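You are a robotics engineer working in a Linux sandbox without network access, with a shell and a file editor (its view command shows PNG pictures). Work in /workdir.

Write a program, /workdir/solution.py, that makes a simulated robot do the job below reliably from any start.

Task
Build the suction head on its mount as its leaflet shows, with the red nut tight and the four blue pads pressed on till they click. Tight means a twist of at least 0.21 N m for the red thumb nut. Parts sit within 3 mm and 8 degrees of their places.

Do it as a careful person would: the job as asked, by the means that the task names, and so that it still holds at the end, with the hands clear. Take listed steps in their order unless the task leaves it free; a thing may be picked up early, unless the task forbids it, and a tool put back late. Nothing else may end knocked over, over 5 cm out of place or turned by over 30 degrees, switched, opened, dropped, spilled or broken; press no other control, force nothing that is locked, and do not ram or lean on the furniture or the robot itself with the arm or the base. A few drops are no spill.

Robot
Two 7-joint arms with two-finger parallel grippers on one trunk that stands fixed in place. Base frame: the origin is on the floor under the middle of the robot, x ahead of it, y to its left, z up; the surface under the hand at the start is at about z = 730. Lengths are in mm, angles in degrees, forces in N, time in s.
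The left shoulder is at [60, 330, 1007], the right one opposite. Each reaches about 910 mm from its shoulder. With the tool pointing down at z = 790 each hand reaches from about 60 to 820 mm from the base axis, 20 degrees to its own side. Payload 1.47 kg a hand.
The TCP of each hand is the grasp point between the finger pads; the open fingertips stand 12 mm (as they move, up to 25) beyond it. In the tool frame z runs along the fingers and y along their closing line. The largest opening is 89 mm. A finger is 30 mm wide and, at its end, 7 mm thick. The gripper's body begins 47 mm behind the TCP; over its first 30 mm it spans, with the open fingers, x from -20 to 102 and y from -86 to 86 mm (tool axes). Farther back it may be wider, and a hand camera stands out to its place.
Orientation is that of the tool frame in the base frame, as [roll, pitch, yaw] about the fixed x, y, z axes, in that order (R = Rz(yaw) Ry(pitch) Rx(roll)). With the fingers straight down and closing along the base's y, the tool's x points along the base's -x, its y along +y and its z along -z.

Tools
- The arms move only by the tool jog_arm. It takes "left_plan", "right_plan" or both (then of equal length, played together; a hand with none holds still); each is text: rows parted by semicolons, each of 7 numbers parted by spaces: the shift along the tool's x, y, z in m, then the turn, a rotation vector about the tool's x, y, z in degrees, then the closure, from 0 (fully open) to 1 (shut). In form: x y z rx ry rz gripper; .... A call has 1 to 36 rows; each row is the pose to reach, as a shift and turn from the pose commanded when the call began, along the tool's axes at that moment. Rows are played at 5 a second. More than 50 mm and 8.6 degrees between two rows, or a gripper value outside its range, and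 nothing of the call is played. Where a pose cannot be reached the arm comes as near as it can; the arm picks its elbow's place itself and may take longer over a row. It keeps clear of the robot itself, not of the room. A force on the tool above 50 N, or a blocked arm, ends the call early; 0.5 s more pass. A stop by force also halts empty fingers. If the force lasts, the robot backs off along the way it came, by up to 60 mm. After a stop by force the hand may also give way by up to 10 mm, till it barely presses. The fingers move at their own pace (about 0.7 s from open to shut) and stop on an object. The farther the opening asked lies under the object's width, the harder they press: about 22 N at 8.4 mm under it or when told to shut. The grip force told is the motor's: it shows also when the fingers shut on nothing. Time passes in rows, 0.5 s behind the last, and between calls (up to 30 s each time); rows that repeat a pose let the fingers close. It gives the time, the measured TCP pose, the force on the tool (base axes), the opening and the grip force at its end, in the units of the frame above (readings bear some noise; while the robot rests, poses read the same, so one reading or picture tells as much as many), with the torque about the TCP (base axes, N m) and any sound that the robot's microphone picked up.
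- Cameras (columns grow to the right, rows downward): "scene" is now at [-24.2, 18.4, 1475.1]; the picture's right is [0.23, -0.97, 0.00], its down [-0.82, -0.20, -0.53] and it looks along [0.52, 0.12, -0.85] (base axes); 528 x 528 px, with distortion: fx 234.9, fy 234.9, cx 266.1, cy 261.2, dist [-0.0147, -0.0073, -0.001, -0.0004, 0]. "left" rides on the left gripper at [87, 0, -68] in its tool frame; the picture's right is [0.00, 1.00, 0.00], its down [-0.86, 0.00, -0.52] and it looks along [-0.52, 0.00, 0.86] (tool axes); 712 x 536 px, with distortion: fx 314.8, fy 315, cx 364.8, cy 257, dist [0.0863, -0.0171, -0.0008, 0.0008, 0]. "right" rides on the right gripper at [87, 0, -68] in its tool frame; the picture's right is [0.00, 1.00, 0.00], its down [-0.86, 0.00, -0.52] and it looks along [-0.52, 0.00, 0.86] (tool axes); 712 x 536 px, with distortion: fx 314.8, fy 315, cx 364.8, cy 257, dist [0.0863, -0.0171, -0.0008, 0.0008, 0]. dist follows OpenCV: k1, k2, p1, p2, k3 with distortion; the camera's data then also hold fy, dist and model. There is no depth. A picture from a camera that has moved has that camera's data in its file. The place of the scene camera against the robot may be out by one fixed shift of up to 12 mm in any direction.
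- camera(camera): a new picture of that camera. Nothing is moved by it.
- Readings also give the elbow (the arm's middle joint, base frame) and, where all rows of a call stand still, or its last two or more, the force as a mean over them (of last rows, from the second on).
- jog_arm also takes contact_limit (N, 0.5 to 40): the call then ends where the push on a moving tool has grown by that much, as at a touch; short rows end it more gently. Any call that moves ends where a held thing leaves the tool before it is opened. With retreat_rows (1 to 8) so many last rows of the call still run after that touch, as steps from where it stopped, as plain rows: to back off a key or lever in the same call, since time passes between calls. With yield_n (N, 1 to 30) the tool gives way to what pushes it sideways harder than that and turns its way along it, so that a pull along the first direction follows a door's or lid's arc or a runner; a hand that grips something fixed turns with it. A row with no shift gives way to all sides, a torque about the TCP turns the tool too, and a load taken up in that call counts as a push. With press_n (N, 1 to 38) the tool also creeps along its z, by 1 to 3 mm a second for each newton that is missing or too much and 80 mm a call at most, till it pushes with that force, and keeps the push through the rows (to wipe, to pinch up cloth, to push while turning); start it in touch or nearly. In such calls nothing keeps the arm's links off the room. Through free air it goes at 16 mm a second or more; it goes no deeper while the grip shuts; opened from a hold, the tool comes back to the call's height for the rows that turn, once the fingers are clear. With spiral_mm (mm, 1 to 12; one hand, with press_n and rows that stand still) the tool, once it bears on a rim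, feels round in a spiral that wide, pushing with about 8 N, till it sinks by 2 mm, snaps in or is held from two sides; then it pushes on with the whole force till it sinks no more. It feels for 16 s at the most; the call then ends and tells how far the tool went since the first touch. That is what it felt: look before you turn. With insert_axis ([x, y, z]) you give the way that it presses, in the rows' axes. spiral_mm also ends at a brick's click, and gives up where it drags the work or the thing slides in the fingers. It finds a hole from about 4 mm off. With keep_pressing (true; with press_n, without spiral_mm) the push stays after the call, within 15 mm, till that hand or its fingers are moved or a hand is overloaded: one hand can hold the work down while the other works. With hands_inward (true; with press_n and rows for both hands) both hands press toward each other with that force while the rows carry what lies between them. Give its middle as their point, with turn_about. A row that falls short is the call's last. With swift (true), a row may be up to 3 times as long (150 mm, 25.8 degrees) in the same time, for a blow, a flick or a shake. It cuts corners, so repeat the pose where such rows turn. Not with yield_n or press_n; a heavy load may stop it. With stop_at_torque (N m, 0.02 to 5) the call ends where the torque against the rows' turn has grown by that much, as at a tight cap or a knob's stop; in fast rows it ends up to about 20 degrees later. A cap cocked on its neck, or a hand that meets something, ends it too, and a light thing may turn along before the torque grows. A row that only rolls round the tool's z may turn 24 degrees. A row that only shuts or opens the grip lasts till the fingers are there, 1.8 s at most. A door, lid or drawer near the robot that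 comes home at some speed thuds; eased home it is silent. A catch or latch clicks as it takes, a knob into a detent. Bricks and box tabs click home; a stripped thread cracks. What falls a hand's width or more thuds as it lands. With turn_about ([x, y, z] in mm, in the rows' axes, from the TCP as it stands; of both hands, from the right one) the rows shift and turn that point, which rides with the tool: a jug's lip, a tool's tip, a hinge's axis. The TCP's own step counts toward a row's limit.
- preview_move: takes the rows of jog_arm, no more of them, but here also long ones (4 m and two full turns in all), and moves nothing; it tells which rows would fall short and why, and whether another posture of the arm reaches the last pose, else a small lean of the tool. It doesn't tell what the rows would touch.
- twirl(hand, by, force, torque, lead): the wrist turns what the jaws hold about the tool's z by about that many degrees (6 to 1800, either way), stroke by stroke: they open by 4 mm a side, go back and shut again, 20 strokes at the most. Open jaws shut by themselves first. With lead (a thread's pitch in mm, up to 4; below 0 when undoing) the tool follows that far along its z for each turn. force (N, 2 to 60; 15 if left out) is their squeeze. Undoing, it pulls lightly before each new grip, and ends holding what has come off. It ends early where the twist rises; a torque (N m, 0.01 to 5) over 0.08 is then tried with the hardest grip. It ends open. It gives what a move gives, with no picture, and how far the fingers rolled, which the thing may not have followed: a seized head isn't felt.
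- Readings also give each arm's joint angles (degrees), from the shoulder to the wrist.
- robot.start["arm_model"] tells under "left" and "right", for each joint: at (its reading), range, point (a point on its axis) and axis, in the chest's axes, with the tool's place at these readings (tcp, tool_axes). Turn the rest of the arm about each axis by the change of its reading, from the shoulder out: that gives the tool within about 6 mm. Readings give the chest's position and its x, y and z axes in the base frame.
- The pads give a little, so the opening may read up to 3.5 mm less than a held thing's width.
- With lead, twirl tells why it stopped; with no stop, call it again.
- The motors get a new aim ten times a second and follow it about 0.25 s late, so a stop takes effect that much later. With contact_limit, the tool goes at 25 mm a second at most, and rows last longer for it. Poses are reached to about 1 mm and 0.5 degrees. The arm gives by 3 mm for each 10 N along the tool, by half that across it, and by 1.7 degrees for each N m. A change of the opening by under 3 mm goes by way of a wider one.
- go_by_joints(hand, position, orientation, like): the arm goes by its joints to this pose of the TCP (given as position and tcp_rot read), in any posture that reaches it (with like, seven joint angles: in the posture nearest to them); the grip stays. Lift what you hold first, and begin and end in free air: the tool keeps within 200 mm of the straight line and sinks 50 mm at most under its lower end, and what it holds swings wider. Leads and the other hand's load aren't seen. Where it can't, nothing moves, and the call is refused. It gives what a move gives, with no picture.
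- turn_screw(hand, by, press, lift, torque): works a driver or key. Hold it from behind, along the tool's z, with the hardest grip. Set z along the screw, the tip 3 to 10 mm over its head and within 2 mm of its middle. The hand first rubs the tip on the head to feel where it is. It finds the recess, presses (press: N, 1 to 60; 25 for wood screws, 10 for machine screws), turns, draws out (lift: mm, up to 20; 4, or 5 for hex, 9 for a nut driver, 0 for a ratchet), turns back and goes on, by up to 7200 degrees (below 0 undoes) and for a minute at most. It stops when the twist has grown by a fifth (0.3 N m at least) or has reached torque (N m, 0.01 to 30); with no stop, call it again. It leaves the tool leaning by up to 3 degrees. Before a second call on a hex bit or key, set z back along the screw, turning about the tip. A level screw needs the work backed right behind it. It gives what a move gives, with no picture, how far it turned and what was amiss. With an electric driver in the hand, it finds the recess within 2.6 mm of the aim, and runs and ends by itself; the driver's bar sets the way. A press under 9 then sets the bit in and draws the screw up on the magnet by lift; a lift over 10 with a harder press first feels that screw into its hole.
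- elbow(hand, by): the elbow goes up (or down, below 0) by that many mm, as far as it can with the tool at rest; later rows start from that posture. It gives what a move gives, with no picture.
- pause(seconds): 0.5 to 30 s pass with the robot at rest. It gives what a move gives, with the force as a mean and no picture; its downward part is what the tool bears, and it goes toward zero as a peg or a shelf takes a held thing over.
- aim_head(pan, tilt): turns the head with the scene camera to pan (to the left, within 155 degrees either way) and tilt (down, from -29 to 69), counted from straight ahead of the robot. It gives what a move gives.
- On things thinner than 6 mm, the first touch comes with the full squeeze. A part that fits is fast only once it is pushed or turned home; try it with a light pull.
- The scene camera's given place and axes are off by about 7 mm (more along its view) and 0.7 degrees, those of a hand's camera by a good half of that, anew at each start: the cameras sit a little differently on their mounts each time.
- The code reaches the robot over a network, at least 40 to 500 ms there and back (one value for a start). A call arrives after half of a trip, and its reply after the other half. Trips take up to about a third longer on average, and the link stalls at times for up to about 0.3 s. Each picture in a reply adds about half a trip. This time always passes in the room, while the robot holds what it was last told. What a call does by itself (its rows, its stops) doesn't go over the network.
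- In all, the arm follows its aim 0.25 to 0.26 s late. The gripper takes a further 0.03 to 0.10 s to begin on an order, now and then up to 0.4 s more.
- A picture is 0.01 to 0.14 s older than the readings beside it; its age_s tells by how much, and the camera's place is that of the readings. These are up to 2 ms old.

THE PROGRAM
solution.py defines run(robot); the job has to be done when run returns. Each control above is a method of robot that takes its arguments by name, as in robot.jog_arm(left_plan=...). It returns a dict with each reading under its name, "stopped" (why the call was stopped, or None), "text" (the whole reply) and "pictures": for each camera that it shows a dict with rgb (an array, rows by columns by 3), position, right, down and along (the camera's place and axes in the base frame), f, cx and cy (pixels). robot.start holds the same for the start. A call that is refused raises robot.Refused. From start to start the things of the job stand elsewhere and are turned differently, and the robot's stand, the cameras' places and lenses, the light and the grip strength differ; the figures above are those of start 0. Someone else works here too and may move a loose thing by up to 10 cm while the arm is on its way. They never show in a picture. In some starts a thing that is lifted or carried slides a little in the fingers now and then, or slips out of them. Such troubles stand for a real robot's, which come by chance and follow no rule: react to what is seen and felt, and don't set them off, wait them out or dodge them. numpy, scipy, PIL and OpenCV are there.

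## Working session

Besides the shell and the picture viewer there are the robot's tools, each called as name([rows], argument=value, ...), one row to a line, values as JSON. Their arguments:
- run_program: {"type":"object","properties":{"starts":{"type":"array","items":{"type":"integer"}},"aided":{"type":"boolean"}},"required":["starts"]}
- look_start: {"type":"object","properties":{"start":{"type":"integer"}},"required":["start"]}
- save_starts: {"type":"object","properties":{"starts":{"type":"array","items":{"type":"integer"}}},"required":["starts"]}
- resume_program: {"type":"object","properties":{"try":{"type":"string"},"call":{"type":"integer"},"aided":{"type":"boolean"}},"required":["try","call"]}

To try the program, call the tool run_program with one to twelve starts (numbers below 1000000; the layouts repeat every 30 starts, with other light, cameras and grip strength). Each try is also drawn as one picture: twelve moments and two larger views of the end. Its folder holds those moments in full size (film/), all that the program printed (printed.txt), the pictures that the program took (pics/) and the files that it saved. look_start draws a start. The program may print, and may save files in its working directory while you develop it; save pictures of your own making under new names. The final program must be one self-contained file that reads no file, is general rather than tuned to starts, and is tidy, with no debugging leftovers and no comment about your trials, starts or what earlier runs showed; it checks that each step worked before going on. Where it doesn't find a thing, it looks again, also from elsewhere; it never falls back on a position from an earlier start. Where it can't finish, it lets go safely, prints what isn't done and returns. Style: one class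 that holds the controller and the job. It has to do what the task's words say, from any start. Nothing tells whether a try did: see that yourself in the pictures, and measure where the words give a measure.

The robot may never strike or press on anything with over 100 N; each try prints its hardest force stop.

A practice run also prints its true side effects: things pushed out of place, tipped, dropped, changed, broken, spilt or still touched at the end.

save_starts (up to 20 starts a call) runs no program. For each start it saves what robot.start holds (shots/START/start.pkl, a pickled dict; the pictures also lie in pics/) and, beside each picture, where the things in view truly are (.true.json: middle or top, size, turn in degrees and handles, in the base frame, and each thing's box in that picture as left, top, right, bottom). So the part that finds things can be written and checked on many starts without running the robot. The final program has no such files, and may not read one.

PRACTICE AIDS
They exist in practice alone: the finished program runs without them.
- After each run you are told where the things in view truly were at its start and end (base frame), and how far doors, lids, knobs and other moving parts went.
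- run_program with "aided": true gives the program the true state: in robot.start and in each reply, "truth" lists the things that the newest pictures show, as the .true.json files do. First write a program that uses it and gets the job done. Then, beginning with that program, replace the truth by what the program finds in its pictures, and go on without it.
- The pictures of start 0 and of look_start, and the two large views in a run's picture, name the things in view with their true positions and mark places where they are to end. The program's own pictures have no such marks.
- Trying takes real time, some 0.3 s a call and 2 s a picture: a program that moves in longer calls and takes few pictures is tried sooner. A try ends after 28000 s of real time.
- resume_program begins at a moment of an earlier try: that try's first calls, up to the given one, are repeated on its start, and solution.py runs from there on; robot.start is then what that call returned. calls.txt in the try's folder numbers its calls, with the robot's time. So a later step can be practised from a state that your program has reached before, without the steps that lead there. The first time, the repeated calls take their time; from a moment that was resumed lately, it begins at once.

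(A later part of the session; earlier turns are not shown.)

```bash
cd /workdir && cat dev/src/e_job*
```

```text
    # ------------------------------------------------------------------ taking stock

    def wanted(self):
        """The kinds of the parts still to be built in, one entry a part."""
        return ORDER[len(self.built):]

    def missing(self, kind):
        """Whether fewer loose parts of a kind are known than are still needed."""
        return sum(part.kind == kind for part in self.parts) < self.wanted().count(kind)

    def others(self, part):
        return [other for other in self.parts + self.built if other is not part]

    def survey(self, sideways=0.0):
        """Looks over the bench with both hands, and lists the loose parts and the boards."""
        for hand in HANDS:
            self.rise(hand, TRAVEL + 40)
        self.overview = []
        for ahead in (320, 460, 600):
            self.move(*[self.goal(hand, [ahead + sideways / 2, (175 + sideways) * side, TABLE + 280], sideways / 3 * side, 17)
                        for hand, side in zip(HANDS, (1, -1))], opening=89, hold=2)
            self.overview += [self.look(hand) for hand in HANDS]
        if self.mount is None:
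            self.mount = next(iter(self.detect(self.overview, ["mount"])), None)
            if self.mount is None:
                return
        self.leaflet = self.leaflet or self.find_leaflet(self.overview)
        wanted = self.wanted()
        found = [part for part in self.detect(self.overview, sorted(set(wanted))) if 35 < self.apart(part, self.mount) < 520]
        self.parts = [part for kind in sorted(set(wanted)) for part in [p for p in found if p.kind == kind][:wanted.count(kind)]]
        wood = []
        for view in self.overview:
            colours, valid, places = self.from_above(view, self.mount.place + UP * 8, 400, 4.0)
            mask = self.tinted("wood", cv2.cvtColor(colours / 255, cv2.COLOR_RGB2HSV)) & valid & (self.before_leaflet(places) > 10)
            wood.append(cv2.morphologyEx(mask.astype(np.uint8), cv2.MORPH_OPEN, np.ones((5, 5))))
        self.boards = places[::2, ::2][np.any(wood, axis=0)[::2, ::2]]

    def take_stock(self):
        """Surveys, from other places if need be, till the mount and all parts are found."""
        for sideways in (0.0, 70.0, -45.0):
            self.survey(sideways)
            if self.mount is not None and len(self.parts) == len(self.wanted()):
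                break
        if self.mount is None:
            raise Setback("the mount was not found")
        if self.area is None:
            self.area = cv2.convexHull(np.array([part.place[:2] for part in [self.mount, *self.parts]], np.float32))

    def calibrate(self, hand):
        """Finds, once, how the camera truly sits on the hand, from views all round the mount."""
        if hand in self.mounts:
            return
        views = [view for view in self.overview if view.hand == hand]
        bearing = self.bearing(hand, self.mount.place)
        for wrist, tilt in ((-115, 0), (-55, 32), (0, -8), (55, 32), (115, 0)):
            axes = tool_axes(bearing + wrist, tilt)
            sight = axes @ [-0.42, 0, 0.91]
            lens = axes @ self.cameras[hand].place
            place = self.mount.place - lens + sight * (TRAVEL - 15 + lens[2] - TABLE) / sight[2]
            self.travel(self.within_reach(hand, place, bearing + wrist, tilt))
            views.append(self.look(hand))
        mount = Record(kind="mount", place=self.mount.place.copy(), axes=self.mount.axes)
        parts = [mount] + [part for part in self.parts if part.axes[2, 2] > 0.99]
        spreads = [(8, 8, 5 if part.kind in RESTS else 0.15, 0.01, 0.01, 0.01 if part.kind in TINTS else 4) for part in parts]
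        self.fit(parts, views, spreads, (14, 12, 10, 8, 6, 4, 3, 2, 2), calibrate=hand)
        if mount.score < 0.7:
            self.cameras[hand].error = np.zeros(7)
            raise Setback(f"the {hand} camera could not be calibrated")
        self.mount = self.mounts[hand] = mount

    def confirm(self, part, hand, yaw):
        """Takes a close look at a part; tells whether it and its neighbours are still as they were listed."""
        self.travel(self.within_reach(hand, np.r_[self.middle(part)[:2], TRAVEL], yaw, 0), opening=GRIPS[part.kind][0] + 18)
        view = self.look(hand)
        found = [new for new in self.detect([view], sorted(set(self.wanted()))) if 35 < self.apart(new, self.mount) < 520]
        unseen, strays, unchanged = list(self.parts), [], False
        for new in found:
            old = next((old for old in unseen if old.kind == new.kind and self.apart(old, new) < 15), None)
            if old is None:
                strays.append(new)
                continue
            unseen = [other for other in unseen if other is not old]
            if old is part:
                unchanged = self.apart(old, new) < 12 and abs(old.axes[2, 2] - new.axes[2, 2]) < 0.3
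                if part.kind == "cross":
                    new.axes = turn("z", heading(old.axes[:, 0]) + wrap(heading(new.axes[:, 0]) - heading(old.axes[:, 0]), 90))
                old.place, old.axes = new.place, old.axes if part.kind == "coupling" else new.axes
        gone = [part] if any(old is part for old in unseen) else []
        for new in (new for new in strays if new.score > 0.75):
            alike = [old for old in unseen if old.kind == new.kind and self.apart(old, new) < 130]
            if self.missing(new.kind):
                self.parts.append(new)
            elif alike:
                gone.append(min(alike, key=lambda old: (old is not part, self.apart(old, new))))
                self.parts.append(new)
                unchanged = False
        self.parts = [old for old in self.parts if not any(old is other for other in gone)]
        return unchanged

    # ------------------------------------------------------------------ handling parts

    def pick(self, part, goal):
        """Grips a part and lifts it; tells whether it is held as planned."""
        hand, width = goal.hand, GRIPS[part.kind][0]
        self.move(self.goal(hand, goal.place, goal.yaw, goal.tilt, height=max(goal.place[2] + 35, TRAVEL if abs(goal.tilt) > 1 else 0)), hold=0)
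        if abs(goal.tilt) > 1:
            self.move(self.goal(hand, height=goal.place[2] + 35), hold=0)
        if not self.settle(goal, within=0.8) or self.move(goal, step=4, limit=6):
            raise Setback(f"the fingers met something on the way to the {part.kind}")
        reading = self.grip(hand, 0)
        if part.kind == "coupling" and width - 3 < reading < 1.5 * width + 1:
            # Fingers that rest on the square's corners stand wider than on its flats.
            skew = np.degrees(np.arcsin(min(reading / width / np.sqrt(2), 1))) - 45 if reading > width + 0.7 else 0
            before = getattr(part, "skew", 90.0)
            part.skew = np.copysign(skew, before if skew < abs(before) else -before)
            part.axes = turn("z", goal.yaw + part.skew)
            if skew:
                self.grip(hand, width + 18)
                return False
        if abs(reading - width) > 3:
            raise Setback(f"the fingers did not close on the {part.kind}")
        now = self.pose(hand)
        self.held = self.hold(part, now, reading)
        self.held.offset[1] -= ((self.middle(part) - now.place) @ now.axes)[1]
        self.parts = [other for other in self.parts if other is not part]
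        self.rise(hand, now.place[2] + 20, step=8)
        return True

    def carried(self):
        """The held part, where it now is."""
        now = self.pose(self.held.hand)
        return Record(kind=self.held.kind, place=now.place + now.axes @ self.held.offset, axes=now.axes @ self.held.axes)

    def check_hold(self):
        """Measures how the part sits in the fingers, and gives the picture."""
        view, now, fits = self.look(self.held.hand), self.pose(self.held.hand), []
        for ahead, down, pivot in ((0, 0, 0), (0, 6, 0), (6, 0, 0), (-6, 0, 0), (0, 0, 14), (0, 0, -14), (0, 12, 0)):
            part, swing = self.carried(), Rotation.from_rotvec(now.axes[:, 1] * np.radians(pivot)).as_matrix()
            pinch = now.place + now.axes[:, 2] * (fingertip(self.held.width) - GRIPS[part.kind][2])
            part.place, part.axes = pinch + swing @ (part.place - pinch) + now.axes @ [ahead, 0, down], swing @ part.axes
            self.fit([part], [view], [(3, 1, 3, 0.3, 2, 2 if part.kind == "cross" else 0.01)], (16, 12, 8, 6, 4, 3, 2, 2), now.axes)
            fits.append(part)
            if part.score > 0.75:
                break
        part = max(fits, key=lambda part: part.score + 0.08 * (part is fits[0]))
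        if part.score > 0.5:
            self.held.offset, self.held.axes = (part.place - now.place) @ now.axes, now.axes.T @ part.axes
        return view

    def release(self):
        """Lets go of the held part and lifts the hand clear of it."""
        self.ease(self.held.hand)
        held, self.held = self.held, None
        self.grip(held.hand, held.width + 15)
        self.rise(held.hand, self.pose(held.hand).place[2] + 25, step=10)

    def free_spots(self, near):
        """Bare places on the bench from which a part can be built in later, nearest first."""
        room = 0
        for view in self.overview:
            colours, valid, places = self.from_above(view, self.mount.place, 400, 2.5)
            bare = valid & (cv2.Canny(cv2.medianBlur(colours.astype(np.uint8), 5), 60, 90) == 0)
            room = np.maximum(room, 2.5 * cv2.distanceTransform(bare.astype(np.uint8), cv2.DIST_L2, 5))
        radius = 68 if self.held.kind == "cross" else max(r for r, _ in PROFILES[self.held.kind])
        spots = places[::6, ::6][room[::6, ::6] > radius + 10] * [1, 1, 0] + UP * TABLE
        columns = self.columns(self.parts)
        gaps = (np.linalg.norm(spots[:, None, :2] - columns[:, :2], axis=2) - columns[:, 2]).min(axis=1) - radius
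        ranked = []
        for spot, gap in zip(spots, gaps):
            inside = cv2.pointPolygonTest(self.area, tuple(spot[:2]), True)
            distance = np.linalg.norm((spot - self.mount.place)[:2])
            if gap > 12 and inside > -15 and distance > 135 and any(
                    self.stretch(hand, spot + UP * (TRAVEL - TABLE), tool_axes(0, 0)) < 605 for hand in self.builders()):
                cramped = max(0, 45 - gap) * 5 + max(0, 130 - self.before_leaflet(spot)) * 4 + max(0, 170 - distance) * 2
                ranked.append((np.linalg.norm((spot - near)[:2]) + cramped, spot))
        return [spot for _, spot in sorted(ranked, key=lambda pair: pair[0])]

    def set_down(self):
        """Puts the held part on a bare place, as near to upright as the wrist allows."""
        held, hand = self.held, self.held.hand
        self.rise(hand)
        self.check_hold()
        tilt = np.clip(self.upright_tilt(held), -30, 60)
        for spot in self.free_spots(self.pose(hand).place)[:60]:
            goals = []
            for yaw in range(0, 360, 15):
                axes = tool_axes(yaw, tilt)
                part = Record(kind=held.kind, place=axes @ held.offset, axes=axes @ held.axes)
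                goals.append(self.goal(hand, spot - np.r_[self.middle(part)[:2], self.lowest(part)], yaw, tilt))
            goal = self.best_pose(goals, held.width, held.width + 15, self.parts + self.built)
            if goal:
                break
        else:
            goal = self.goal(hand, held.pose.place, held.pose.yaw, held.pose.tilt)
        self.travel(self.goal(hand, goal.place, goal.yaw, goal.tilt, height=max(TRAVEL, goal.place[2] + 105)))
        self.move(self.goal(hand, height=goal.place[2] + 35), hold=0)
        self.move(self.goal(hand, height=goal.place[2] + 5), step=5, limit=5)
        self.move(self.goal(hand, height=goal.place[2] - 4), step=2, limit=3)
        part = self.carried()
        if abs(part.axes[2, 2]) > 0.9:
            part.axes = turn("z", heading(part.axes[:, 0]))
            part.place[2] = TABLE
        self.parts.append(part)
        self.release()
        return part

    def fetch(self, part, aside=False):
        """Picks up this part, or its like, ready to be built in; or only moves it aside.

        A part that cannot go straight onto the mount from where it lies is first set down anew.
        """
        kind, doubted = part.kind, None
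        for _ in range(12):
            if not any(part is other for other in self.parts):
                if aside:
                    return
                part = self.choose(kind)
            direct = None if aside else self.plan_grasp(part, self.others(part), True)
            goal = direct or self.plan_grasp(part, self.others(part), False)
            if goal is None:
                raise Setback(f"the {kind} cannot be gripped where it is")
            if goal.hand not in self.mounts:
                self.calibrate(goal.hand)
                continue
            # A part that the close look misses is still taken if a new survey shows it at the same place.
            if not self.confirm(part, goal.hand, goal.yaw) and (doubted is None or doubted is part or self.apart(part, doubted) > 6):
                doubted = part
                continue
            yaw = goal.yaw
            if kind == "cross":
                yaw += wrap(heading(part.axes[:, 0]) + 45 - yaw, 90)
            elif abs(part.axes[2, 2]) < 0.9:
                yaw += wrap(heading(part.axes[:, 2]) - yaw, 180)
            if self.pick(part, self.grasp(part, goal.hand, yaw, goal.tilt)):
                if direct:
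                    return
                part = self.set_down()
                if aside:
                    return
        raise Setback(f"the {kind} could not be picked up")

    def choose(self, kind):
        """The loose part of a kind that is best taken next."""
        if self.missing(kind):
            self.take_stock()
        alike = sorted((part for part in self.parts if part.kind == kind), key=lambda part: self.apart(part, self.mount))
        if not alike:
            raise Setback(f"no {kind} was found")
        return next((part for direct in (True, False) for part in alike if self.plan_grasp(part, self.others(part), direct)), alike[0])

    def make_way(self):
        """Moves aside the parts that the growing stack would put out of the fingers' reach."""
        step, cross = len(self.built), ORDER.index("cross")
        for part in list(self.parts):
            if step <= cross and part.kind != ORDER[step] and self.apart(part, self.mount) < 170:
                own = len(ORDER) - 1 - ORDER[::-1].index(part.kind)
                stack = [self.seated(coming) for coming in range(own if step == cross else min(own, cross))]
                staying = [other for other in self.parts if other is not part and other.kind in ORDER[own:]]
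                now, later = self.plan_grasp(part, self.others(part), False), self.plan_grasp(part, stack + staying, False, margin=4)
                if now and (later is None or abs(later.tilt) > max(abs(now.tilt), 8)):
                    self.fetch(part, aside=True)
```

```bash
cd /workdir && cat dev/src/f_build*; cat dev/mk.py dev/run.py dev/dbg.py dev/rundbg.py; cat /tmp/sub.py
```

```text
    # ------------------------------------------------------------------ building

    def seated(self, step, hand=None):
        """The part of a step as it is to sit, by one hand's measure."""
        kind, height, _ = STEPS[step]
        base = self.mounts.get(hand, self.mount)
        place = base.place
        if kind == "pad":
            base = next((part for part in self.built if part.kind == "cross"), base)
            place = base.place + base.axes @ NIPPLES[step - ORDER.index("pad")]
        return Record(kind=kind, place=np.r_[place[:2], TABLE + height], axes=base.axes)

    def hover(self, hand, yaw, tilt=0.0):
        """Goes to where the camera sees the whole stack."""
        height = TRAVEL + 30 * (len(self.built) >= ORDER.index("pad"))
        self.travel(self.within_reach(hand, np.r_[self.mount.place[:2], height], yaw, tilt))

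    def insert(self, seat, feelers):
        """Lowers the held part onto its seat. Where it meets a rim, it tries the next shift and turn."""
        hand, slide = seat.hand, STEPS[len(self.built)][2]
        level = slide
        for shift, twist in feelers:
            self.settle(self.goal(hand, seat.place + shift + UP * (level + 2), seat.yaw + twist, seat.tilt))
            level, before = self.pose(hand).place[2] - seat.place[2], np.inf
            while level < before - 4:
                self.move(self.goal(hand, height=seat.place[2] - 5), step=3.0 if level > 30 else 1.6, limit=4)
                level, before = self.pose(hand).place[2] - seat.place[2], level
                if level < min(5.0, slide / 2):
                    return True
                self.aims[hand].place = self.pose(hand).place + 0.12 * np.array(self.state[hand + "_contact_force"])
        self.move(self.goal(hand, height=seat.place[2] + slide + 8), step=4, hold=0)
        return False

    def put_on(self):
        """Takes the held part to its seat, and lets go of it there."""
        hand, kind = self.held.hand, self.held.kind
        seat = self.plan_seat(self.held) or self.aims[hand]
        for radius, count in ((0.0, 1), (1.0, 5), (2.0, 9)):
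            self.hover(hand, seat.yaw, seat.tilt)
            view = self.check_hold()
            if kind == "pad":
                self.fit([self.built[ORDER.index("cross")]], [view], [(1, 1, 0.3, 0.2, 0.2, 4)])
            seat, self.clicked = self.plan_seat(self.held), False
            if seat is None:
                raise Setback(f"the {kind} cannot be put on as it is held")
            feelers = [(shift, 0.0) for shift in [np.zeros(3), *circle(radius, 0, count)]]
            if kind in KEYED:
                feelers[1:1] = [(np.zeros(3), side * (3.0 + 2.5 * radius)) for side in (1, -1)]
            now = self.pose(hand)
            if np.linalg.norm((now.place - seat.place)[:2]) > 3 or abs(now.yaw - seat.yaw) > 10:
                self.move(self.goal(hand, seat.place, seat.yaw, seat.tilt, height=TRAVEL))
            if self.insert(seat, feelers):
                break
        else:
            raise Setback(f"the {kind} would not go onto its seat")
        if kind == "pad" and not self.clicked:
            self.move(self.goal(hand, self.pose(hand).place, height=seat.place[2] - 8), step=1.2, limit=8)
        self.placed = True
        self.release()

    def working_hand(self):
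        """The hand that is nearest to the present seat, of those that reach it."""
        hand = min(self.builders(), key=lambda hand: np.linalg.norm(self.pose(hand).place - self.mount.place))
        self.calibrate(hand)
        return hand

    def inspect(self):
        """How far above its seat the part of the present step is seen, or None if it is not there."""
        hand = self.working_hand()
        for wrist in (None, 60, -60):
            bearing = self.bearing(hand, self.mount.place)
            self.hover(hand, np.clip(self.aims[hand].yaw, bearing - 110, bearing + 110) if wrist is None else bearing + wrist)
            view, target, fits = self.look(hand), self.seated(len(self.built), hand), []
            for above in (0.0, 8.0):
                part = Record(kind=target.kind, place=target.place + UP * above, axes=target.axes)
                self.fit([part], [view], [(1, 1, 4, 0.01, 0.01, 3 if part.kind == "cross" else 0.01)])
                fits.append(part)
            part = max(fits, key=lambda part: part.score)
            if part.score > 0.45 and self.apart(part, target) < 3.5 and part.place[2] > target.place[2] - 4:
                return part.place[2] - target.place[2]
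        return None

    def tighten(self):
        """Runs the nut down its thread, till the wrist feels well over the twist asked for."""
        hand = self.working_hand()
        nut = self.seated(len(self.built), hand)
        goal = self.grasp(nut, hand, self.bearing(hand, nut.place), 0)
        height = goal.place[2] + THREAD / 2
        if np.linalg.norm((self.pose(hand).place - goal.place)[:2]) > 5:
            self.travel(self.goal(hand, goal.place, goal.yaw, 0, height=TRAVEL))
        self.move(self.goal(hand, goal.place, goal.yaw, 0, height=height + 25), opening=GRIPS["nut"][0] + 16, hold=0)
        for torque in (0.3, 0.3, 0.3, 0.3, 0.26, 0.24):
            if not self.settle(self.goal(hand, goal.place, height=height), within=0.6):
                raise Setback("the fingers met something on the way to the nut")
            self.state = self.robot.twirl(hand=hand, by=1800, lead=PITCH, torque=torque)
            self.aims[hand], self.openings[hand] = self.goal(hand, goal.place), self.state[hand + "_grip_width"]
            self.aims[hand].yaw, height = self.pose(hand).yaw, max(self.pose(hand).place[2], goal.place[2])
            if "torque asked" in self.state["text"]:
                return
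        raise Setback("the nut did not get tight")

    def push_home(self):
        """Presses the pad on its nipple with the shut fingertips."""
        hand = self.working_hand()
        top = self.seated(len(self.built), hand).place + UP * (PROFILES["pad"][-1][1] + fingertip(0))
        self.travel(self.goal(hand, top, self.bearing(hand, top), 0, height=TRAVEL), opening=0)
        self.settle(self.goal(hand, top + UP * 13), within=1.0)
        for force in (6, 12):
            if not self.clicked:
                self.move(self.goal(hand, top - UP * 12), step=1.5, limit=force)
        self.ease(hand)
        self.rise(hand, step=10)

    def build_step(self):
        """Builds in the next part of the leaflet, and checks that it sits."""
        kind = ORDER[len(self.built)]
        if not self.placed:
            self.make_way()
            self.fetch(self.choose(kind))
            self.put_on()
        if kind == "nut":
            self.tighten()
        if kind == "pad" and not self.clicked:
            self.push_home()
        gap = self.inspect()
        if gap is None:
            self.take_stock()
            self.placed = self.missing(kind)
        if not self.placed or gap is not None and gap > 4:
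            raise Setback(f"the {kind} is not on its seat")
        self.built.append(self.seated(len(self.built)))
        self.placed = False

    def free_hands(self):
        """Lifts the hands clear of the work, and sets down what they hold."""
        if self.held:
            self.rise(self.held.hand, step=10)
            self.set_down()
        for hand in HANDS:
            if self.pose(hand).place[2] < TRAVEL - 10:
                self.grip(hand, max(self.openings[hand], self.state[hand + "_grip_width"] + 8))
                self.rise(hand, step=10)

    def recover(self):
        """Finds out how things stand after a setback."""
        self.free_hands()
        if not self.placed:
            self.survey()
        if self.mount is None or self.area is None:
            self.take_stock()
        if not self.placed and self.missing(ORDER[len(self.built)]):
            self.placed, self.clicked = self.inspect() is not None, False

    def build(self):
        """Does the whole job, going on after setbacks, and says what is left undone."""
        setbacks = 0
        while self.wanted() and setbacks < 12:
            try:
                if setbacks > self.recovered:
                    self.recover()
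                    self.recovered = setbacks
                if self.mount is None:
                    self.take_stock()
                self.build_step()
            except (Setback, self.robot.Refused) as trouble:
                setbacks += 1
                self.say(f"Setback: {trouble}")
        for _ in range(3):
            try:
                self.free_hands()
                for hand in HANDS:
                    self.rise(hand)
                    self.move(self.parking(hand), hold=0)
                break
            except (Setback, self.robot.Refused) as trouble:
                self.say(f"Setback: {trouble}")
        self.say("Not done: " + ", ".join(self.wanted()) if self.wanted() else "The suction head is built.")

    @staticmethod
    def say(text):
        print(text)
import glob,sys
src=''.join(open(f).read() for f in sorted(glob.glob('/workdir/dev/src/*.py')))
for f in sys.argv[1:]: src+='\n\n'+open(f).read()
open('/workdir/solution.py','w').write(src); compile(src,'solution.py','exec'); print(len(src.split('\n')),'lines')
def run(robot):
    Builder(robot).build()
import pickle,time,traceback
np.set_printoptions(precision=2,suppress=True,linewidth=200)
LOG=open('log.txt','w')
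def log(*a):
    print(*a,file=LOG,flush=True)
class Spy:
    def __init__(s,r):
        s.r=r; s.start=r.start; s.Refused=r.Refused; s.n=0; s.last=r.start; s.truth=r.start.get('truth')
        if not all(h in (r.start.get('pictures') or {}) for h in HANDS):
            s.start=dict(r.start,pictures={h:r.camera(camera=h)['pictures'][h] for h in HANDS})
    def __getattr__(s,name):
        def call(**kw):
            if s.last['t']>1900: raise RuntimeError('too long')
            s.n+=1; L=getattr(s.r,name)(**kw)
            if 'truth' in L: s.truth=L['truth']
            if name=='camera':
                pickle.dump({'pictures':{h:{k:v for k,v in p.items() if k!='rgb'} for h,p in L['pictures'].items()},'truth':L.get('truth'),'last':{k:v for k,v in s.last.items() if k not in('pictures','truth','text')},'err':{h:c.error.copy() for h,c in s.b.cameras.items()},'mem':{k:getattr(s.b,k) for k in ('parts','built','mount','leaflet','held','mounts','boards')},'cams':{h:vars(c).copy() for h,c in s.b.cameras.items()}},open(f'v{s.n:03d}.pkl','wb'))
                log(f'{s.n} camera',kw['camera']); return L
            if name=='preview_move': return L
            s.last=L
            hs=[h for h in HANDS if h+'_plan' in kw or kw.get('hand')==h]
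            x=[l[:150] for l in L['text'].split('\n') if not l.startswith(('left_','right_','chest','head','t:')) and 'joints allow' not in l]
            for h in hs:
                p=s.b.aims[h]
                log(f"{s.n} {name[:3]} {h[0]} t{L['t']} at",L[h+'_position'],'err',(np.array(L[h+'_position'])+UP*s.b.cameras[h].error[6]-p.place).round(1),f'y{p.yaw:.0f} t{p.tilt:.0f}','j7',L[h+'_joint angles'][6],'F',L[h+'_contact_force'],'w',L[h+'_grip_width'],*([f"lim{kw['contact_limit']}"] if 'contact_limit' in kw else []),*x)
            return L
        return call
def pp(p): return f"{p.kind} {p.place.round(2)} yaw {heading(p.axes[:,0]):.1f} lean {np.degrees(np.arccos(np.clip(p.axes[2,2],-1,1))):.1f} s{getattr(p,'score',-1):.2f}"
class Debug(Builder):
    def __init__(s,robot):
        s.lastfit=None; spy=Spy(robot); spy.b=s; super().__init__(spy)
    def tru(s,kind,near):
        T=s.robot.truth or []; T=T.get('things',[]) if isinstance(T,dict) else T
        name={'nut':'red thumb','filter':'white filter','seal':'orange seal','pad':'suction pad'}.get(kind,kind)
        T=sorted([t for t in T if name in t['name']],key=lambda t:np.linalg.norm(np.array(t['centre'])-near))[:1]
        return [(t['centre'],t['yaw'],t['tilt']) for t in T]
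    def survey(s,*a):
        super().survey(*a); log('SURVEY',s.mount and pp(s.mount),s.leaflet and (s.leaflet.foot,heading(s.leaflet.away),s.leaflet.ends),len(s.boards)); [log('   ',pp(p),s.tru(p.kind,p.place)) for p in s.parts]
    def calibrate(s,h):
        try: super().calibrate(h)
        finally: e=s.cameras[h].error; log('CALIB',h,e[:3],np.degrees(e[3:6]),e[6:],pp(s.mount))
    def confirm(s,part,hand,yaw):
        a=pp(part); r=super().confirm(part,hand,yaw); log('CONFIRM',r,a,'->',pp(part),s.tru(part.kind,part.place),len(s.parts)); return r
    def detect(s,views,kinds):
        F=super().detect(views,kinds)
        if len(views)==1: log('   seen',[f'{p.kind} {p.place[0]:.0f},{p.place[1]:.0f},{p.place[2]:.0f} {p.score:.2f}'+('' if p.axes[2,2]>.99 else f' up{p.axes[2,2]:.1f}') for p in F])
        return F
    def fit(s,parts,*a,**k):
        super().fit(parts,*a,**k); s.lastfit=max([parts[0]]+([s.lastfit] if s.lastfit else []),key=lambda p:p.score)
    def check_hold(s):
        s.lastfit=None; o=s.held.offset.copy(); v=super().check_hold(); c=s.carried()
        log('HOLD',s.held.kind,o,'->',s.held.offset,f'tilt {s.upright_tilt(s.held):.1f} score {s.lastfit.score:.2f}','mid',s.middle(c),s.tru(c.kind,c.place)); return v
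    def inspect(s):
        s.lastfit=None; r=super().inspect(); t=s.seated(len(s.built)); log('INSPECT',r if r is None else round(r,1),pp(s.lastfit),'want',t.place,s.tru(t.kind,t.place)); return r
    def insert(s,seat,feelers):
        n=s.robot.n; r=super().insert(seat,feelers); log('INSERT',s.held.kind,r,'calls',s.robot.n-n,'rel',s.pose(seat.hand).place-seat.place,'clicked',s.clicked); return r
    def build_step(s):
        k=s.wanted()[0]; log('STEP',len(s.built),k,'t',s.state['t']); super().build_step()
    def set_down(s):
        p=super().set_down(); log('SETDOWN',pp(p)); return p
    def say(s,*a): log('##',f't{s.state["t"]:.0f} step{len(s.built)}',*a)
def run(robot):
    b=Debug(robot)
    try: b.build()
    except Exception: log('## CRASH',traceback.format_exc())
    print(''.join(l[:230]+('' if len(l)<=230 else '\n') for l in open('log.txt') if l.startswith('##') or l.startswith('  File') or 'Error' in l))
def sub(f,a,b,n=1):
    s=open(f).read(); assert s.count(a)>=1,(f,a); open(f,'w').write(s.replace(a,b) if n==0 else s.replace(a,b,n))
def meth(f,name,new):
    s=open(f).read(); i=s.index(f'    def {name}(')
    if s[:i].endswith('    @staticmethod\n'): i-=len('    @staticmethod\n')
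    import re
    m=re.search(r'\n\n(?=    (def |@|# ---))',s[i+20:]); j=i+20+m.end() if m else len(s)
    open(f,'w').write(s[:i]+new.rstrip('\n')+('\n\n' if new else '')+s[j:])
P='/workdir/dev/src/'
H=P+'a_head.py'; I=P+'a_init.py'; B=P+'b_see.py'; C=P+'c_find.py'; D=P+'d_move.py'; J=P+'e_job.py'; F=P+'f_build.py'
```

```bash
cd /workdir && ls runs | tail -15; for s in 76 89; do echo == $s; grep -v '^[0-9]' runs/021_start$s/log.txt | grep -v '^   seen' | cut -c1-200 | head -90 | tail -50; done
```

```text
017_start44
017_start49
017_start65
021_start66
021_start69
021_start71
021_start72
021_start73
021_start76
021_start82
021_start83
021_start86
021_start88
021_start89
021_start95
== 76
HOLD seal [ 0.08 -0.01 20.11] -> [-0.59  0.27 19.71] tilt -0.3 score 0.91 mid [645.02  77.59 872.3 ] [([645.0, 78.0, 873.0], -31.0, 2)]
INSERT seal True calls 3 rel [0.05 0.3  2.3 ] clicked False
CALIB left [-1.96  1.21 -1.09] [-0.24  0.23 -0.63] [0.21] mount [644.8   77.75 729.93] yaw 90.0 lean 0.0 s0.98
INSPECT 0.8 seal [645.14  78.51 797.46] yaw 90.0 lean 0.0 s0.97 want [644.8   77.75 796.7 ] [([645.0, 79.0, 799.0], -31.0, 0)]
STEP 5 cross t 262.5
CONFIRM True cross [662.3  -40.3  730.03] yaw 68.1 lean 0.0 s1.00 -> cross [662.26 -40.49 730.02] yaw 68.1 lean 0.0 s1.00 [([663.0, -40.0, 741.0], 158.0, 0)] 6
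HOLD cross [-3.4  -0.03 25.98] -> [-3.37  0.34 26.18] tilt 16.2 score 0.96 mid [648.3   75.71 871.2 ] [([649.0, 76.0, 877.0], 180.0, 1)]
INSERT cross True calls 4 rel [-0.37  0.75  0.13] clicked False
CALIB left [-1.96  1.21 -1.09] [-0.24  0.23 -0.63] [0.21] mount [644.8   77.75 729.93] yaw 90.0 lean 0.0 s0.98
INSPECT -0.1 cross [644.42  78.69 801.64] yaw 89.9 lean 0.0 s0.99 want [644.8   77.75 801.7 ] [([645.0, 79.0, 813.0], 180.0, 0)]
STEP 6 nut t 303.1
CONFIRM True nut [712.55 269.52 730.01] yaw 0.0 lean 0.0 s0.91 -> nut [712.46 269.54 730.  ] yaw -0.0 lean 0.0 s0.91 [([713.0, 270.0, 737.0], 66.0, 0)] 5
HOLD nut [ 0.1   0.01 29.11] -> [-1.23  0.38 26.62] tilt -0.1 score 0.94 mid [643.2   78.7  870.63] [([645.0, 79.0, 872.0], 50.0, 1)]
INSERT nut True calls 7 rel [-0.78  0.23 -1.11] clicked False
CALIB left [-1.96  1.21 -1.09] [-0.24  0.23 -0.63] [0.21] mount [644.8   77.75 729.93] yaw 90.0 lean 0.0 s0.98
CALIB left [-1.96  1.21 -1.09] [-0.24  0.23 -0.63] [0.21] mount [644.8   77.75 729.93] yaw 90.0 lean 0.0 s0.98
INSPECT 0.1 nut [644.96  77.81 813.73] yaw 90.0 lean 0.0 s0.97 want [644.8   77.75 813.6 ] [([645.0, 78.0, 821.0], -8.0, 0)]
STEP 7 pad t 496.9
CONFIRM True pad [517.08 118.87 729.93] yaw 0.0 lean 0.0 s0.95 -> pad [517.02 118.84 730.  ] yaw 0.0 lean 0.0 s0.95 [([517.0, 119.0, 743.0], 137.0, 0)] 4
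HOLD pad [ 0.56 -0.02 36.21] -> [ 0.05  0.32 36.96] tilt -1.2 score 0.99 mid [645.58  77.21 897.45] [([646.0, 77.0, 898.0], -28.0, 0)]
INSERT pad True calls 6 rel [ 0.07  0.46 -0.45] clicked True
CALIB left [-1.96  1.21 -1.09] [-0.24  0.23 -0.63] [0.21] mount [644.8   77.75 729.93] yaw 90.0 lean 0.0 s0.98
INSPECT -0.5 pad [644.06 132.65 813.08] yaw 90.7 lean 0.1 s0.94 want [643.96 132.25 813.6 ] [([644.0, 133.0, 827.0], -27.0, 0)]
STEP 8 pad t 542.7
CONFIRM True pad [434.94 -13.34 730.27] yaw -0.0 lean 0.0 s0.98 -> pad [434.71 -13.48 730.  ] yaw -0.0 lean 0.0 s0.98 [([435.0, -13.0, 743.0], 124.0, 0)] 3
HOLD pad [-0.02  0.02 36.21] -> [-1.04  0.67 36.64] tilt -0.3 score 0.95 mid [642.49  76.43 897.96] [([643.0, 77.0, 898.0], 140.0, 1)]
INSERT pad True calls 6 rel [-0.42  0.03 -0.53] clicked True
CALIB left [-1.96  1.21 -1.09] [-0.24  0.23 -0.63] [0.21] mount [644.8   77.75 729.93] yaw 90.0 lean 0.0 s0.98
INSPECT -0.6 pad [590.38  78.05 813.01] yaw 90.7 lean 0.1 s1.00 want [590.6   77.69 813.6 ] [([591.0, 78.0, 827.0], 140.0, 0)]
STEP 9 pad t 580.5
CALIB right [0. 0. 0.] [0. 0. 0.] [0.] mount [644.8   77.75 729.93] yaw 90.0 lean 0.0 s0.98
## t608 step9 Setback: the right camera could not be calibrated
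SURVEY mount [644.8   77.75 729.93] yaw 90.0 lean 0.0 s0.98 (array([808.44,  79.56, 729.99]), np.float64(-4.0), (np.int64(-275), np.int64(450))) 377
    pad [ 514.96 -207.83  730.  ] yaw -0.0 lean 0.0 s1.00 [([514.0, -207.0, 743.0], -51.0, 0)]
    pad [ 662.96 -190.34  730.  ] yaw -0.0 lean 0.0 s0.98 [([662.0, -189.0, 743.0], 120.0, 0)]
STEP 9 pad t 626.9
CALIB right [0. 0. 0.] [0. 0. 0.] [0.] mount [644.8   77.75 729.93] yaw 90.0 lean 0.0 s0.98
## t655 step9 Setback: the right camera could not be calibrated
SURVEY mount [644.8   77.75 729.93] yaw 90.0 lean 0.0 s0.98 (array([808.44,  79.56, 729.99]), np.float64(-4.0), (np.int64(-275), np.int64(450))) 375
    pad [ 514.73 -207.54  730.  ] yaw -0.0 lean 0.0 s1.00 [([514.0, -207.0, 743.0], -51.0, 0)]
    pad [ 662.72 -189.99  730.  ] yaw -0.0 lean 0.0 s0.96 [([662.0, -189.0, 743.0], 120.0, 0)]
STEP 9 pad t 673.9
CALIB right [0. 0. 0.] [0. 0. 0.] [0.] mount [644.8   77.75 729.93] yaw 90.0 lean 0.0 s0.98
## t702 step9 Setback: the right camera could not be calibrated
SURVEY mount [644.8   77.75 729.93] yaw 90.0 lean 0.0 s0.98 (array([808.44,  79.56, 729.99]), np.float64(-4.0), (np.int64(-275), np.int64(450))) 376
    pad [ 515.11 -207.63  730.  ] yaw -0.0 lean 0.0 s0.99 [([514.0, -207.0, 743.0], -51.0, 0)]
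    pad [ 662.99 -189.94  730.  ] yaw -0.0 lean 0.0 s0.97 [([662.0, -189.0, 743.0], 120.0, 0)]
STEP 9 pad t 720.8
CALIB right [0. 0. 0.] [0. 0. 0.] [0.] mount [644.8   77.75 729.93] yaw 90.0 lean 0.0 s0.98
## t749 step9 Setback: the right camera could not be calibrated
== 89
INSERT seal True calls 6 rel [-0.91 -0.    2.2 ] clicked False
CALIB left [ 5.58 -2.94 -5.69] [-0.08 -0.14 -0.53] [-0.19] mount [544.78 128.34 729.91] yaw 90.1 lean 0.0 s0.98
INSPECT 1.0 seal [544.39 128.6  797.65] yaw 90.1 lean 0.0 s0.99 want [544.78 128.34 796.7 ] [([544.0, 129.0, 799.0], 158.0, 0)]
STEP 5 cross t 223.7
CONFIRM True pad [572.19 198.41 729.97] yaw -0.0 lean 0.0 s0.96 -> pad [572.09 198.31 730.  ] yaw -0.0 lean 0.0 s0.96 [([572.0, 198.0, 743.0], -73.0, 0)] 6
HOLD pad [-0.68 -0.05 35.41] -> [-0.01 -0.64 35.31] tilt -0.7 score 0.93 mid [572.68 200.08 868.09] [([573.0, 200.0, 869.0], -71.0, 2)]
SETDOWN pad [549.86 268.81 730.  ] yaw -39.7 lean 0.0 s-1.00
CONFIRM True cross [527.8  -67.34 729.99] yaw 8.2 lean 0.0 s0.98 -> cross [527.8  -67.51 729.99] yaw 8.2 lean 0.0 s0.98 [([528.0, -67.0, 741.0], 8.0, 0)] 6
HOLD cross [-0.54 -0.01 23.32] -> [ 0.06 -0.08 23.1 ] tilt 0.1 score 0.91 mid [545.2  128.   873.15] [([545.0, 128.0, 878.0], 0.0, 0)]
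INSERT cross True calls 5 rel [ 0.72 -0.93  0.8 ] clicked False
CALIB left [ 5.58 -2.94 -5.69] [-0.08 -0.14 -0.53] [-0.19] mount [544.78 128.34 729.91] yaw 90.1 lean 0.0 s0.98
INSPECT 0.0 cross [545.44 127.29 801.7 ] yaw 90.1 lean 0.0 s0.99 want [544.78 128.34 801.7 ] [([546.0, 127.0, 813.0], 0.0, 0)]
STEP 6 nut t 284.7
CONFIRM True nut [340.19 107.39 730.04] yaw -0.0 lean 0.0 s0.96 -> nut [340.65 108.   730.  ] yaw -0.0 lean 0.0 s0.96 [([341.0, 107.0, 737.0], -26.0, 0)] 5
HOLD nut [ 0.21  0.01 27.31] -> [-0.93 -0.09 27.4 ] tilt -0.6 score 1.00 mid [543.78 130.57 871.35] [([544.0, 130.0, 872.0], -11.0, 0)]
INSERT nut True calls 6 rel [-0.08  0.43 -0.69] clicked False
CALIB left [ 5.58 -2.94 -5.69] [-0.08 -0.14 -0.53] [-0.19] mount [544.78 128.34 729.91] yaw 90.1 lean 0.0 s0.98
CALIB left [ 5.58 -2.94 -5.69] [-0.08 -0.14 -0.53] [-0.19] mount [544.78 128.34 729.91] yaw 90.1 lean 0.0 s0.98
INSPECT -0.3 nut [544.49 128.38 813.34] yaw 90.1 lean 0.0 s0.97 want [544.78 128.34 813.6 ] [([545.0, 128.0, 821.0], -65.0, 0)]
STEP 7 pad t 474.5
CALIB right [0. 0. 0.] [0. 0. 0.] [0.] mount [544.78 128.34 729.91] yaw 90.1 lean 0.0 s0.98
## t499 step7 Setback: the right camera could not be calibrated
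SURVEY mount [544.78 128.34 729.91] yaw 90.1 lean 0.0 s0.98 (array([744.32, 133.96, 729.99]), np.float64(2.0), (np.int64(-215), np.int64(275))) 352
    pad [453.78 159.95 730.  ] yaw -0.0 lean 0.0 s1.00 [([454.0, 160.0, 743.0], 135.0, 0)]
    pad [640.36 160.57 730.  ] yaw 0.0 lean 0.0 s0.99 [([641.0, 160.0, 743.0], 7.0, 0)]
    pad [338.56  19.04 730.  ] yaw 0.0 lean 0.0 s0.94 [([338.0, 20.0, 743.0], -140.0, 0)]
    pad [549.93 269.58 730.  ] yaw -39.7 lean 0.0 s0.93 [([550.0, 269.0, 743.0], -111.0, 0)]
STEP 7 pad t 515.9
CALIB right [0. 0. 0.] [0. 0. 0.] [0.] mount [544.78 128.34 729.91] yaw 90.1 lean 0.0 s0.98
## t542 step7 Setback: the right camera could not be calibrated
SURVEY mount [544.78 128.34 729.91] yaw 90.1 lean 0.0 s0.98 (array([744.32, 133.96, 729.99]), np.float64(2.0), (np.int64(-215), np.int64(275))) 349
    pad [453.95 160.05 730.  ] yaw -0.0 lean 0.0 s1.00 [([454.0, 160.0, 743.0], 135.0, 0)]
    pad [641.   160.61 730.  ] yaw 0.0 lean 0.0 s0.98 [([641.0, 160.0, 743.0], 7.0, 0)]
    pad [549.75 269.22 730.  ] yaw -0.0 lean 0.0 s0.94 [([550.0, 269.0, 743.0], -111.0, 0)]
    pad [338.1   19.32 730.  ] yaw 0.0 lean 0.0 s0.92 [([338.0, 20.0, 743.0], -140.0, 0)]
STEP 7 pad t 558.9
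CALIB right [0. 0. 0.] [0. 0. 0.] [0.] mount [544.78 128.34 729.91] yaw 90.1 lean 0.0 s0.98
## t586 step7 Setback: the right camera could not be calibrated
SURVEY mount [544.78 128.34 729.91] yaw 90.1 lean 0.0 s0.98 (array([744.32, 133.96, 729.99]), np.float64(2.0), (np.int64(-215), np.int64(275))) 349
    pad [641.08 160.63 730.  ] yaw 0.0 lean 0.0 s1.00 [([641.0, 160.0, 743.0], 7.0, 0)]
    pad [453.46 160.26 730.  ] yaw 0.0 lean 0.0 s0.99 [([454.0, 160.0, 743.0], 135.0, 0)]
    pad [337.98  20.23 730.  ] yaw -0.0 lean 0.0 s0.96 [([338.0, 20.0, 743.0], -140.0, 0)]
    pad [549.64 269.69 730.  ] yaw -0.0 lean 0.0 s0.93 [([550.0, 269.0, 743.0], -111.0, 0)]
STEP 7 pad t 602.3
CALIB right [0. 0. 0.] [0. 0. 0.] [0.] mount [544.78 128.34 729.91] yaw 90.1 lean 0.0 s0.98
## t628 step7 Setback: the right camera could not be calibrated
SURVEY mount [544.78 128.34 729.91] yaw 90.1 lean 0.0 s0.98 (array([744.32, 133.96, 729.99]), np.float64(2.0), (np.int64(-215), np.int64(275))) 348
    pad [640.22 160.32 730.  ] yaw 0.0 lean 0.0 s1.00 [([641.0, 160.0, 743.0], 7.0, 0)]
    pad [453.98 160.23 730.  ] yaw -0.0 lean 0.0 s1.00 [([454.0, 160.0, 743.0], 135.0, 0)]
    pad [338.1   20.15 730.  ] yaw -0.0 lean 0.0 s0.95 [([338.0, 20.0, 743.0], -140.0, 0)]
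```

View /workdir/start0/pics/000_scene.png

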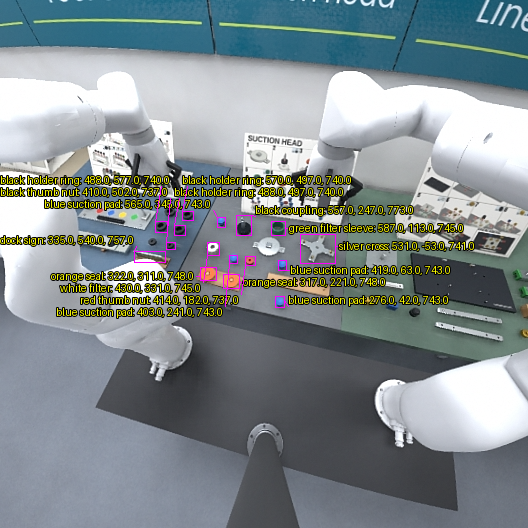

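```bash
cd /workdir && for d in runs/01[3-9]_* runs/02*; do [ -f $d/log.txt ] && echo "$d: $(grep '^##' $d/log.txt | cut -c4-70 | sed 's/Setback: //' | awk '!s[$2 $3 $4 $5 $6]++' | tr '\n' '|')"; done; for s in 71 95; do echo == $s; grep -n -B14 -A10 'did not close' runs/021_start$s/log.txt | cut -c1-220; done
```

```text
runs/014_start0: 
runs/015_start0: 
runs/016_start0: 
runs/017_start42: t1174 step9 the pad could not be picked up|t4734 step11 The suction head is built.|
runs/017_start44: t469 step8 the fingers did not close on the pad|t612 step11 The suction head is built.|
runs/017_start49: t171 step0 the fingers did not close on the coupling|t425 step3 the sleeve slipped out of the fingers|t985 step11 The suction head is built.|
runs/017_start65: t264 step5 the pad slipped out of the fingers|t761 step7 the pad could not be picked up|t3038 step7 Not done: pad, pad, pad, pad|
runs/021_start66: t639 step11 The suction head is built.|
runs/021_start69: t620 step11 The suction head is built.|
runs/021_start71: t256 step5 the fingers did not close on the cross|t704 step11 The suction head is built.|
runs/021_start72: t648 step11 The suction head is built.|
runs/021_start73: t647 step11 The suction head is built.|
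runs/021_start76: t608 step9 the right camera could not be calibrated|t1136 step9 Not done: pad, pad|
runs/021_start82: t655 step11 The suction head is built.|
runs/021_start83: t113 step2 the filter cannot be gripped where it is|t313 step2 Not done: filter, sleeve, seal, cross, nut, pad, pad, pa|
runs/021_start86: t662 step11 The suction head is built.|
runs/021_start88: t713 step11 The suction head is built.|
runs/021_start89: t499 step7 the right camera could not be calibrated|t985 step7 Not done: pad, pad, pad, pad|
runs/021_start95: t728 step9 the fingers did not close on the pad|t874 step11 The suction head is built.|
== 71
187-136 jog r t244.1 at [495.2, 27.8, 889.3] err [ 0.7 -0.9 -0.5] y35 t0 j7 27.0 F [-0.1, -0.2, -0.1] w 68.4
188-137 jog r t245.3 at [495.3, 27.8, 889.4] err [ 0.2 -0.2 -0.4] y35 t0 j7 27.0 F [0.5, 0.1, -0.2] w 68.4
189-138 camera right
190-INSPECT -0.2 seal [495.29  27.93 796.5 ] yaw 90.1 lean 0.0 s0.99 want [495.09  28.04 796.7 ] [([495.0, 28.0, 799.0], -136.0, 0)]
191-STEP 5 cross t 245.3
192-139 jog r t248.4 at [521.2, -191.8, 890.7] err [-1.4  0.8  0.9] y44 t0 j7 -4.2 F [0.2, 0.7, 0.5] w 78.3
193-140 camera right
194-   seen ['cross 523,-193,730 1.00']
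195-CONFIRM True cross [ 522.56 -192.58  730.02] yaw -1.0 lean 0.0 s0.99 -> cross [ 522.51 -192.56  730.02] yaw -1.0 lean 0.0 s0.99 [([522.0, -192.0, 741.0], -1.0, 0)] 6
196-141 jog r t250.6 at [521.4, -194.0, 787.7] err [-1.1 -1.4 -0. ] y44 t0 j7 3.0 F [-0.6, -0.3, -0.7] w 78.3
197-142 jog r t252.9 at [525.1, -191.5, 756.0] err [2.6 1.1 0.3] y44 t0 j7 5.9 F [0.0, -0.1, 0.1] w 78.3 lim6
198-143 jog r t253.9 at [522.7, -192.7, 753.8] err [ 0.2 -0.1 -0.4] y44 t0 j7 6.1 F [-0.1, 0.6, 0.6] w 78.3 lim6
199-144 jog r t255.0 at [522.4, -192.2, 753.0] err [-0.1  0.4  0.3] y44 t0 j7 7.0 F [0.0, 1.0, -0.3] w 78.3 lim6
200-145 jog r t256.4 at [521.9, -191.3, 754.3] err [-0.5  0.9  1.3] y44 t0 j7 5.9 F [-1.5, -0.1, 2.7] w 0.0
201:## t256 step5 Setback: the fingers did not close on the cross
202-146 jog r t258.3 at [522.2, -191.0, 754.8] err [0.3 0.3 0.5] y44 t0 j7 5.8 F [-1.6, 0.9, 5.1] w 7.7
203-147 jog r t261.8 at [523.4, -191.5, 887.6] err [ 1.2 -0.5 -2.2] y44 t0 j7 -4.9 F [-0.1, -0.4, 0.7] w 8.2
204-148 jog r t262.9 at [522.0, -189.9, 930.0] err [-1.4  1.6  0.2] y44 t0 j7 -7.5 F [0.6, -0.2, -0.1] w 8.2
205-149 jog l t266.1 at [320.9, 173.8, 1010.1] err [ 0.9 -1.2  0.2] y-0 t17 j7 31.2 F [0.0, 0.2, -0.2] w 88.7
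206-149 jog r t266.1 at [320.1, -177.5, 1009.1] err [ 0.1 -2.5 -0.7] y0 t17 j7 59.6 F [1.1, -0.7, 0.3] w 88.9
207-150 camera left
208-151 camera right
209-152 jog l t268.7 at [460.0, 177.7, 1010.0] err [0.  2.7 0.1] y0 t17 j7 25.2 F [-0.5, -0.1, -0.4] w 88.7
210-152 jog r t268.7 at [461.8, -172.9, 1011.7] err [1.8 2.1 1.9] y0 t17 j7 46.3 F [-0.5, -0.2, 0.3] w 88.9
211-153 camera left
== 95
393-INSPECT -0.8 pad [590.81  79.14 813.3 ] yaw 89.0 lean 0.1 s1.00 want [590.94  79.92 813.6 ] [([591.0, 79.0, 827.0], -41.0, 0)]
394-STEP 9 pad t 707.1
395-303 jog l t712.0 at [401.4, 495.8, 1002.9] err [ 1.4  0.8 -3.9] y26 t0 j7 3.2 F [0.3, 0.1, 1.6] w 44.5
396-304 jog r t715.9 at [658.1, -193.5, 891.0] err [-1.2  0.7  1.3] y10 t0 j7 13.8 F [0.0, -0.8, -0.9] w 47.2
397-305 camera right
398-   seen ['pad 659,-195,730 0.97']
399-CONFIRM True pad [ 659.27 -194.19  730.28] yaw 0.0 lean 0.0 s0.99 -> pad [ 658.82 -194.63  730.  ] yaw 0.0 lean 0.0 s0.99 [([659.0, -194.0, 743.0], 47.0, 0)] 2
400-306 jog r t718.3 at [661.4, -195.2, 799.9] err [ 2.6 -0.6 -0.5] y10 t0 j7 16.4 F [-0.2, 0.6, 0.1] w 47.2
401-307 jog r t720.8 at [657.2, -194.4, 767.7] err [-1.6  0.2 -0.7] y10 t0 j7 17.5 F [-0.9, 0.4, -0.1] w 47.2 lim6
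402-308 jog r t722.1 at [660.1, -194.6, 767.3] err [1.3 0.  0.4] y10 t0 j7 17.0 F [-0.1, -0.4, -0.2] w 47.2 lim6
403-309 jog r t723.4 at [658.0, -193.7, 765.0] err [-0.8  0.9 -0.4] y10 t0 j7 17.4 F [-0.7, -0.4, -0.3] w 47.2 lim6
404-310 jog r t724.7 at [659.3, -194.9, 765.4] err [ 0.5 -0.3 -0. ] y10 t0 j7 17.2 F [0.4, 0.5, 0.4] w 47.2 lim6
405-311 jog r t726.0 at [659.1, -195.0, 765.4] err [ 0.3 -0.4 -0. ] y10 t0 j7 17.4 F [0.3, -0.2, 0.4] w 47.2 lim6
406-312 jog r t727.7 at [658.1, -194.8, 765.4] err [-1.   0.2  0. ] y10 t0 j7 17.0 F [-0.5, 0.4, 0.5] w 0.2
407:## t728 step9 Setback: the fingers did not close on the pad
408-313 jog r t729.4 at [658.7, -194.8, 764.6] err [ 0.6  0.  -0.8] y10 t0 j7 17.4 F [0.5, -0.9, -0.1] w 7.9
409-314 jog r t732.9 at [656.7, -194.3, 891.0] err [-2.   0.5  1.3] y10 t0 j7 13.3 F [-0.4, -0.8, -0.5] w 7.9
410-315 jog r t734.2 at [659.1, -190.9, 930.0] err [2.4 3.4 0.3] y10 t0 j7 13.9 F [0.2, 0.6, 0.0] w 7.9
411-316 jog l t737.8 at [321.7, 175.0, 1008.8] err [ 1.7  0.  -1. ] y-0 t17 j7 24.3 F [0.1, 0.5, -0.3] w 89.0
412-316 jog r t737.8 at [319.4, -180.1, 1009.9] err [-0.6 -5.1  0.2] y0 t17 j7 11.9 F [0.6, 0.3, 0.5] w 88.7
413-317 camera left
414-318 camera right
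415-319 jog l t741.3 at [458.6, 176.2, 1010.7] err [-1.4  1.2  0.9] y0 t17 j7 20.8 F [0.5, 0.6, -0.1] w 89.0
416-319 jog r t741.3 at [459.4, -174.0, 1010.0] err [-0.6  1.   0.3] y0 t17 j7 11.4 F [-0.6, 0.3, -0.1] w 88.7
417-320 camera left
```

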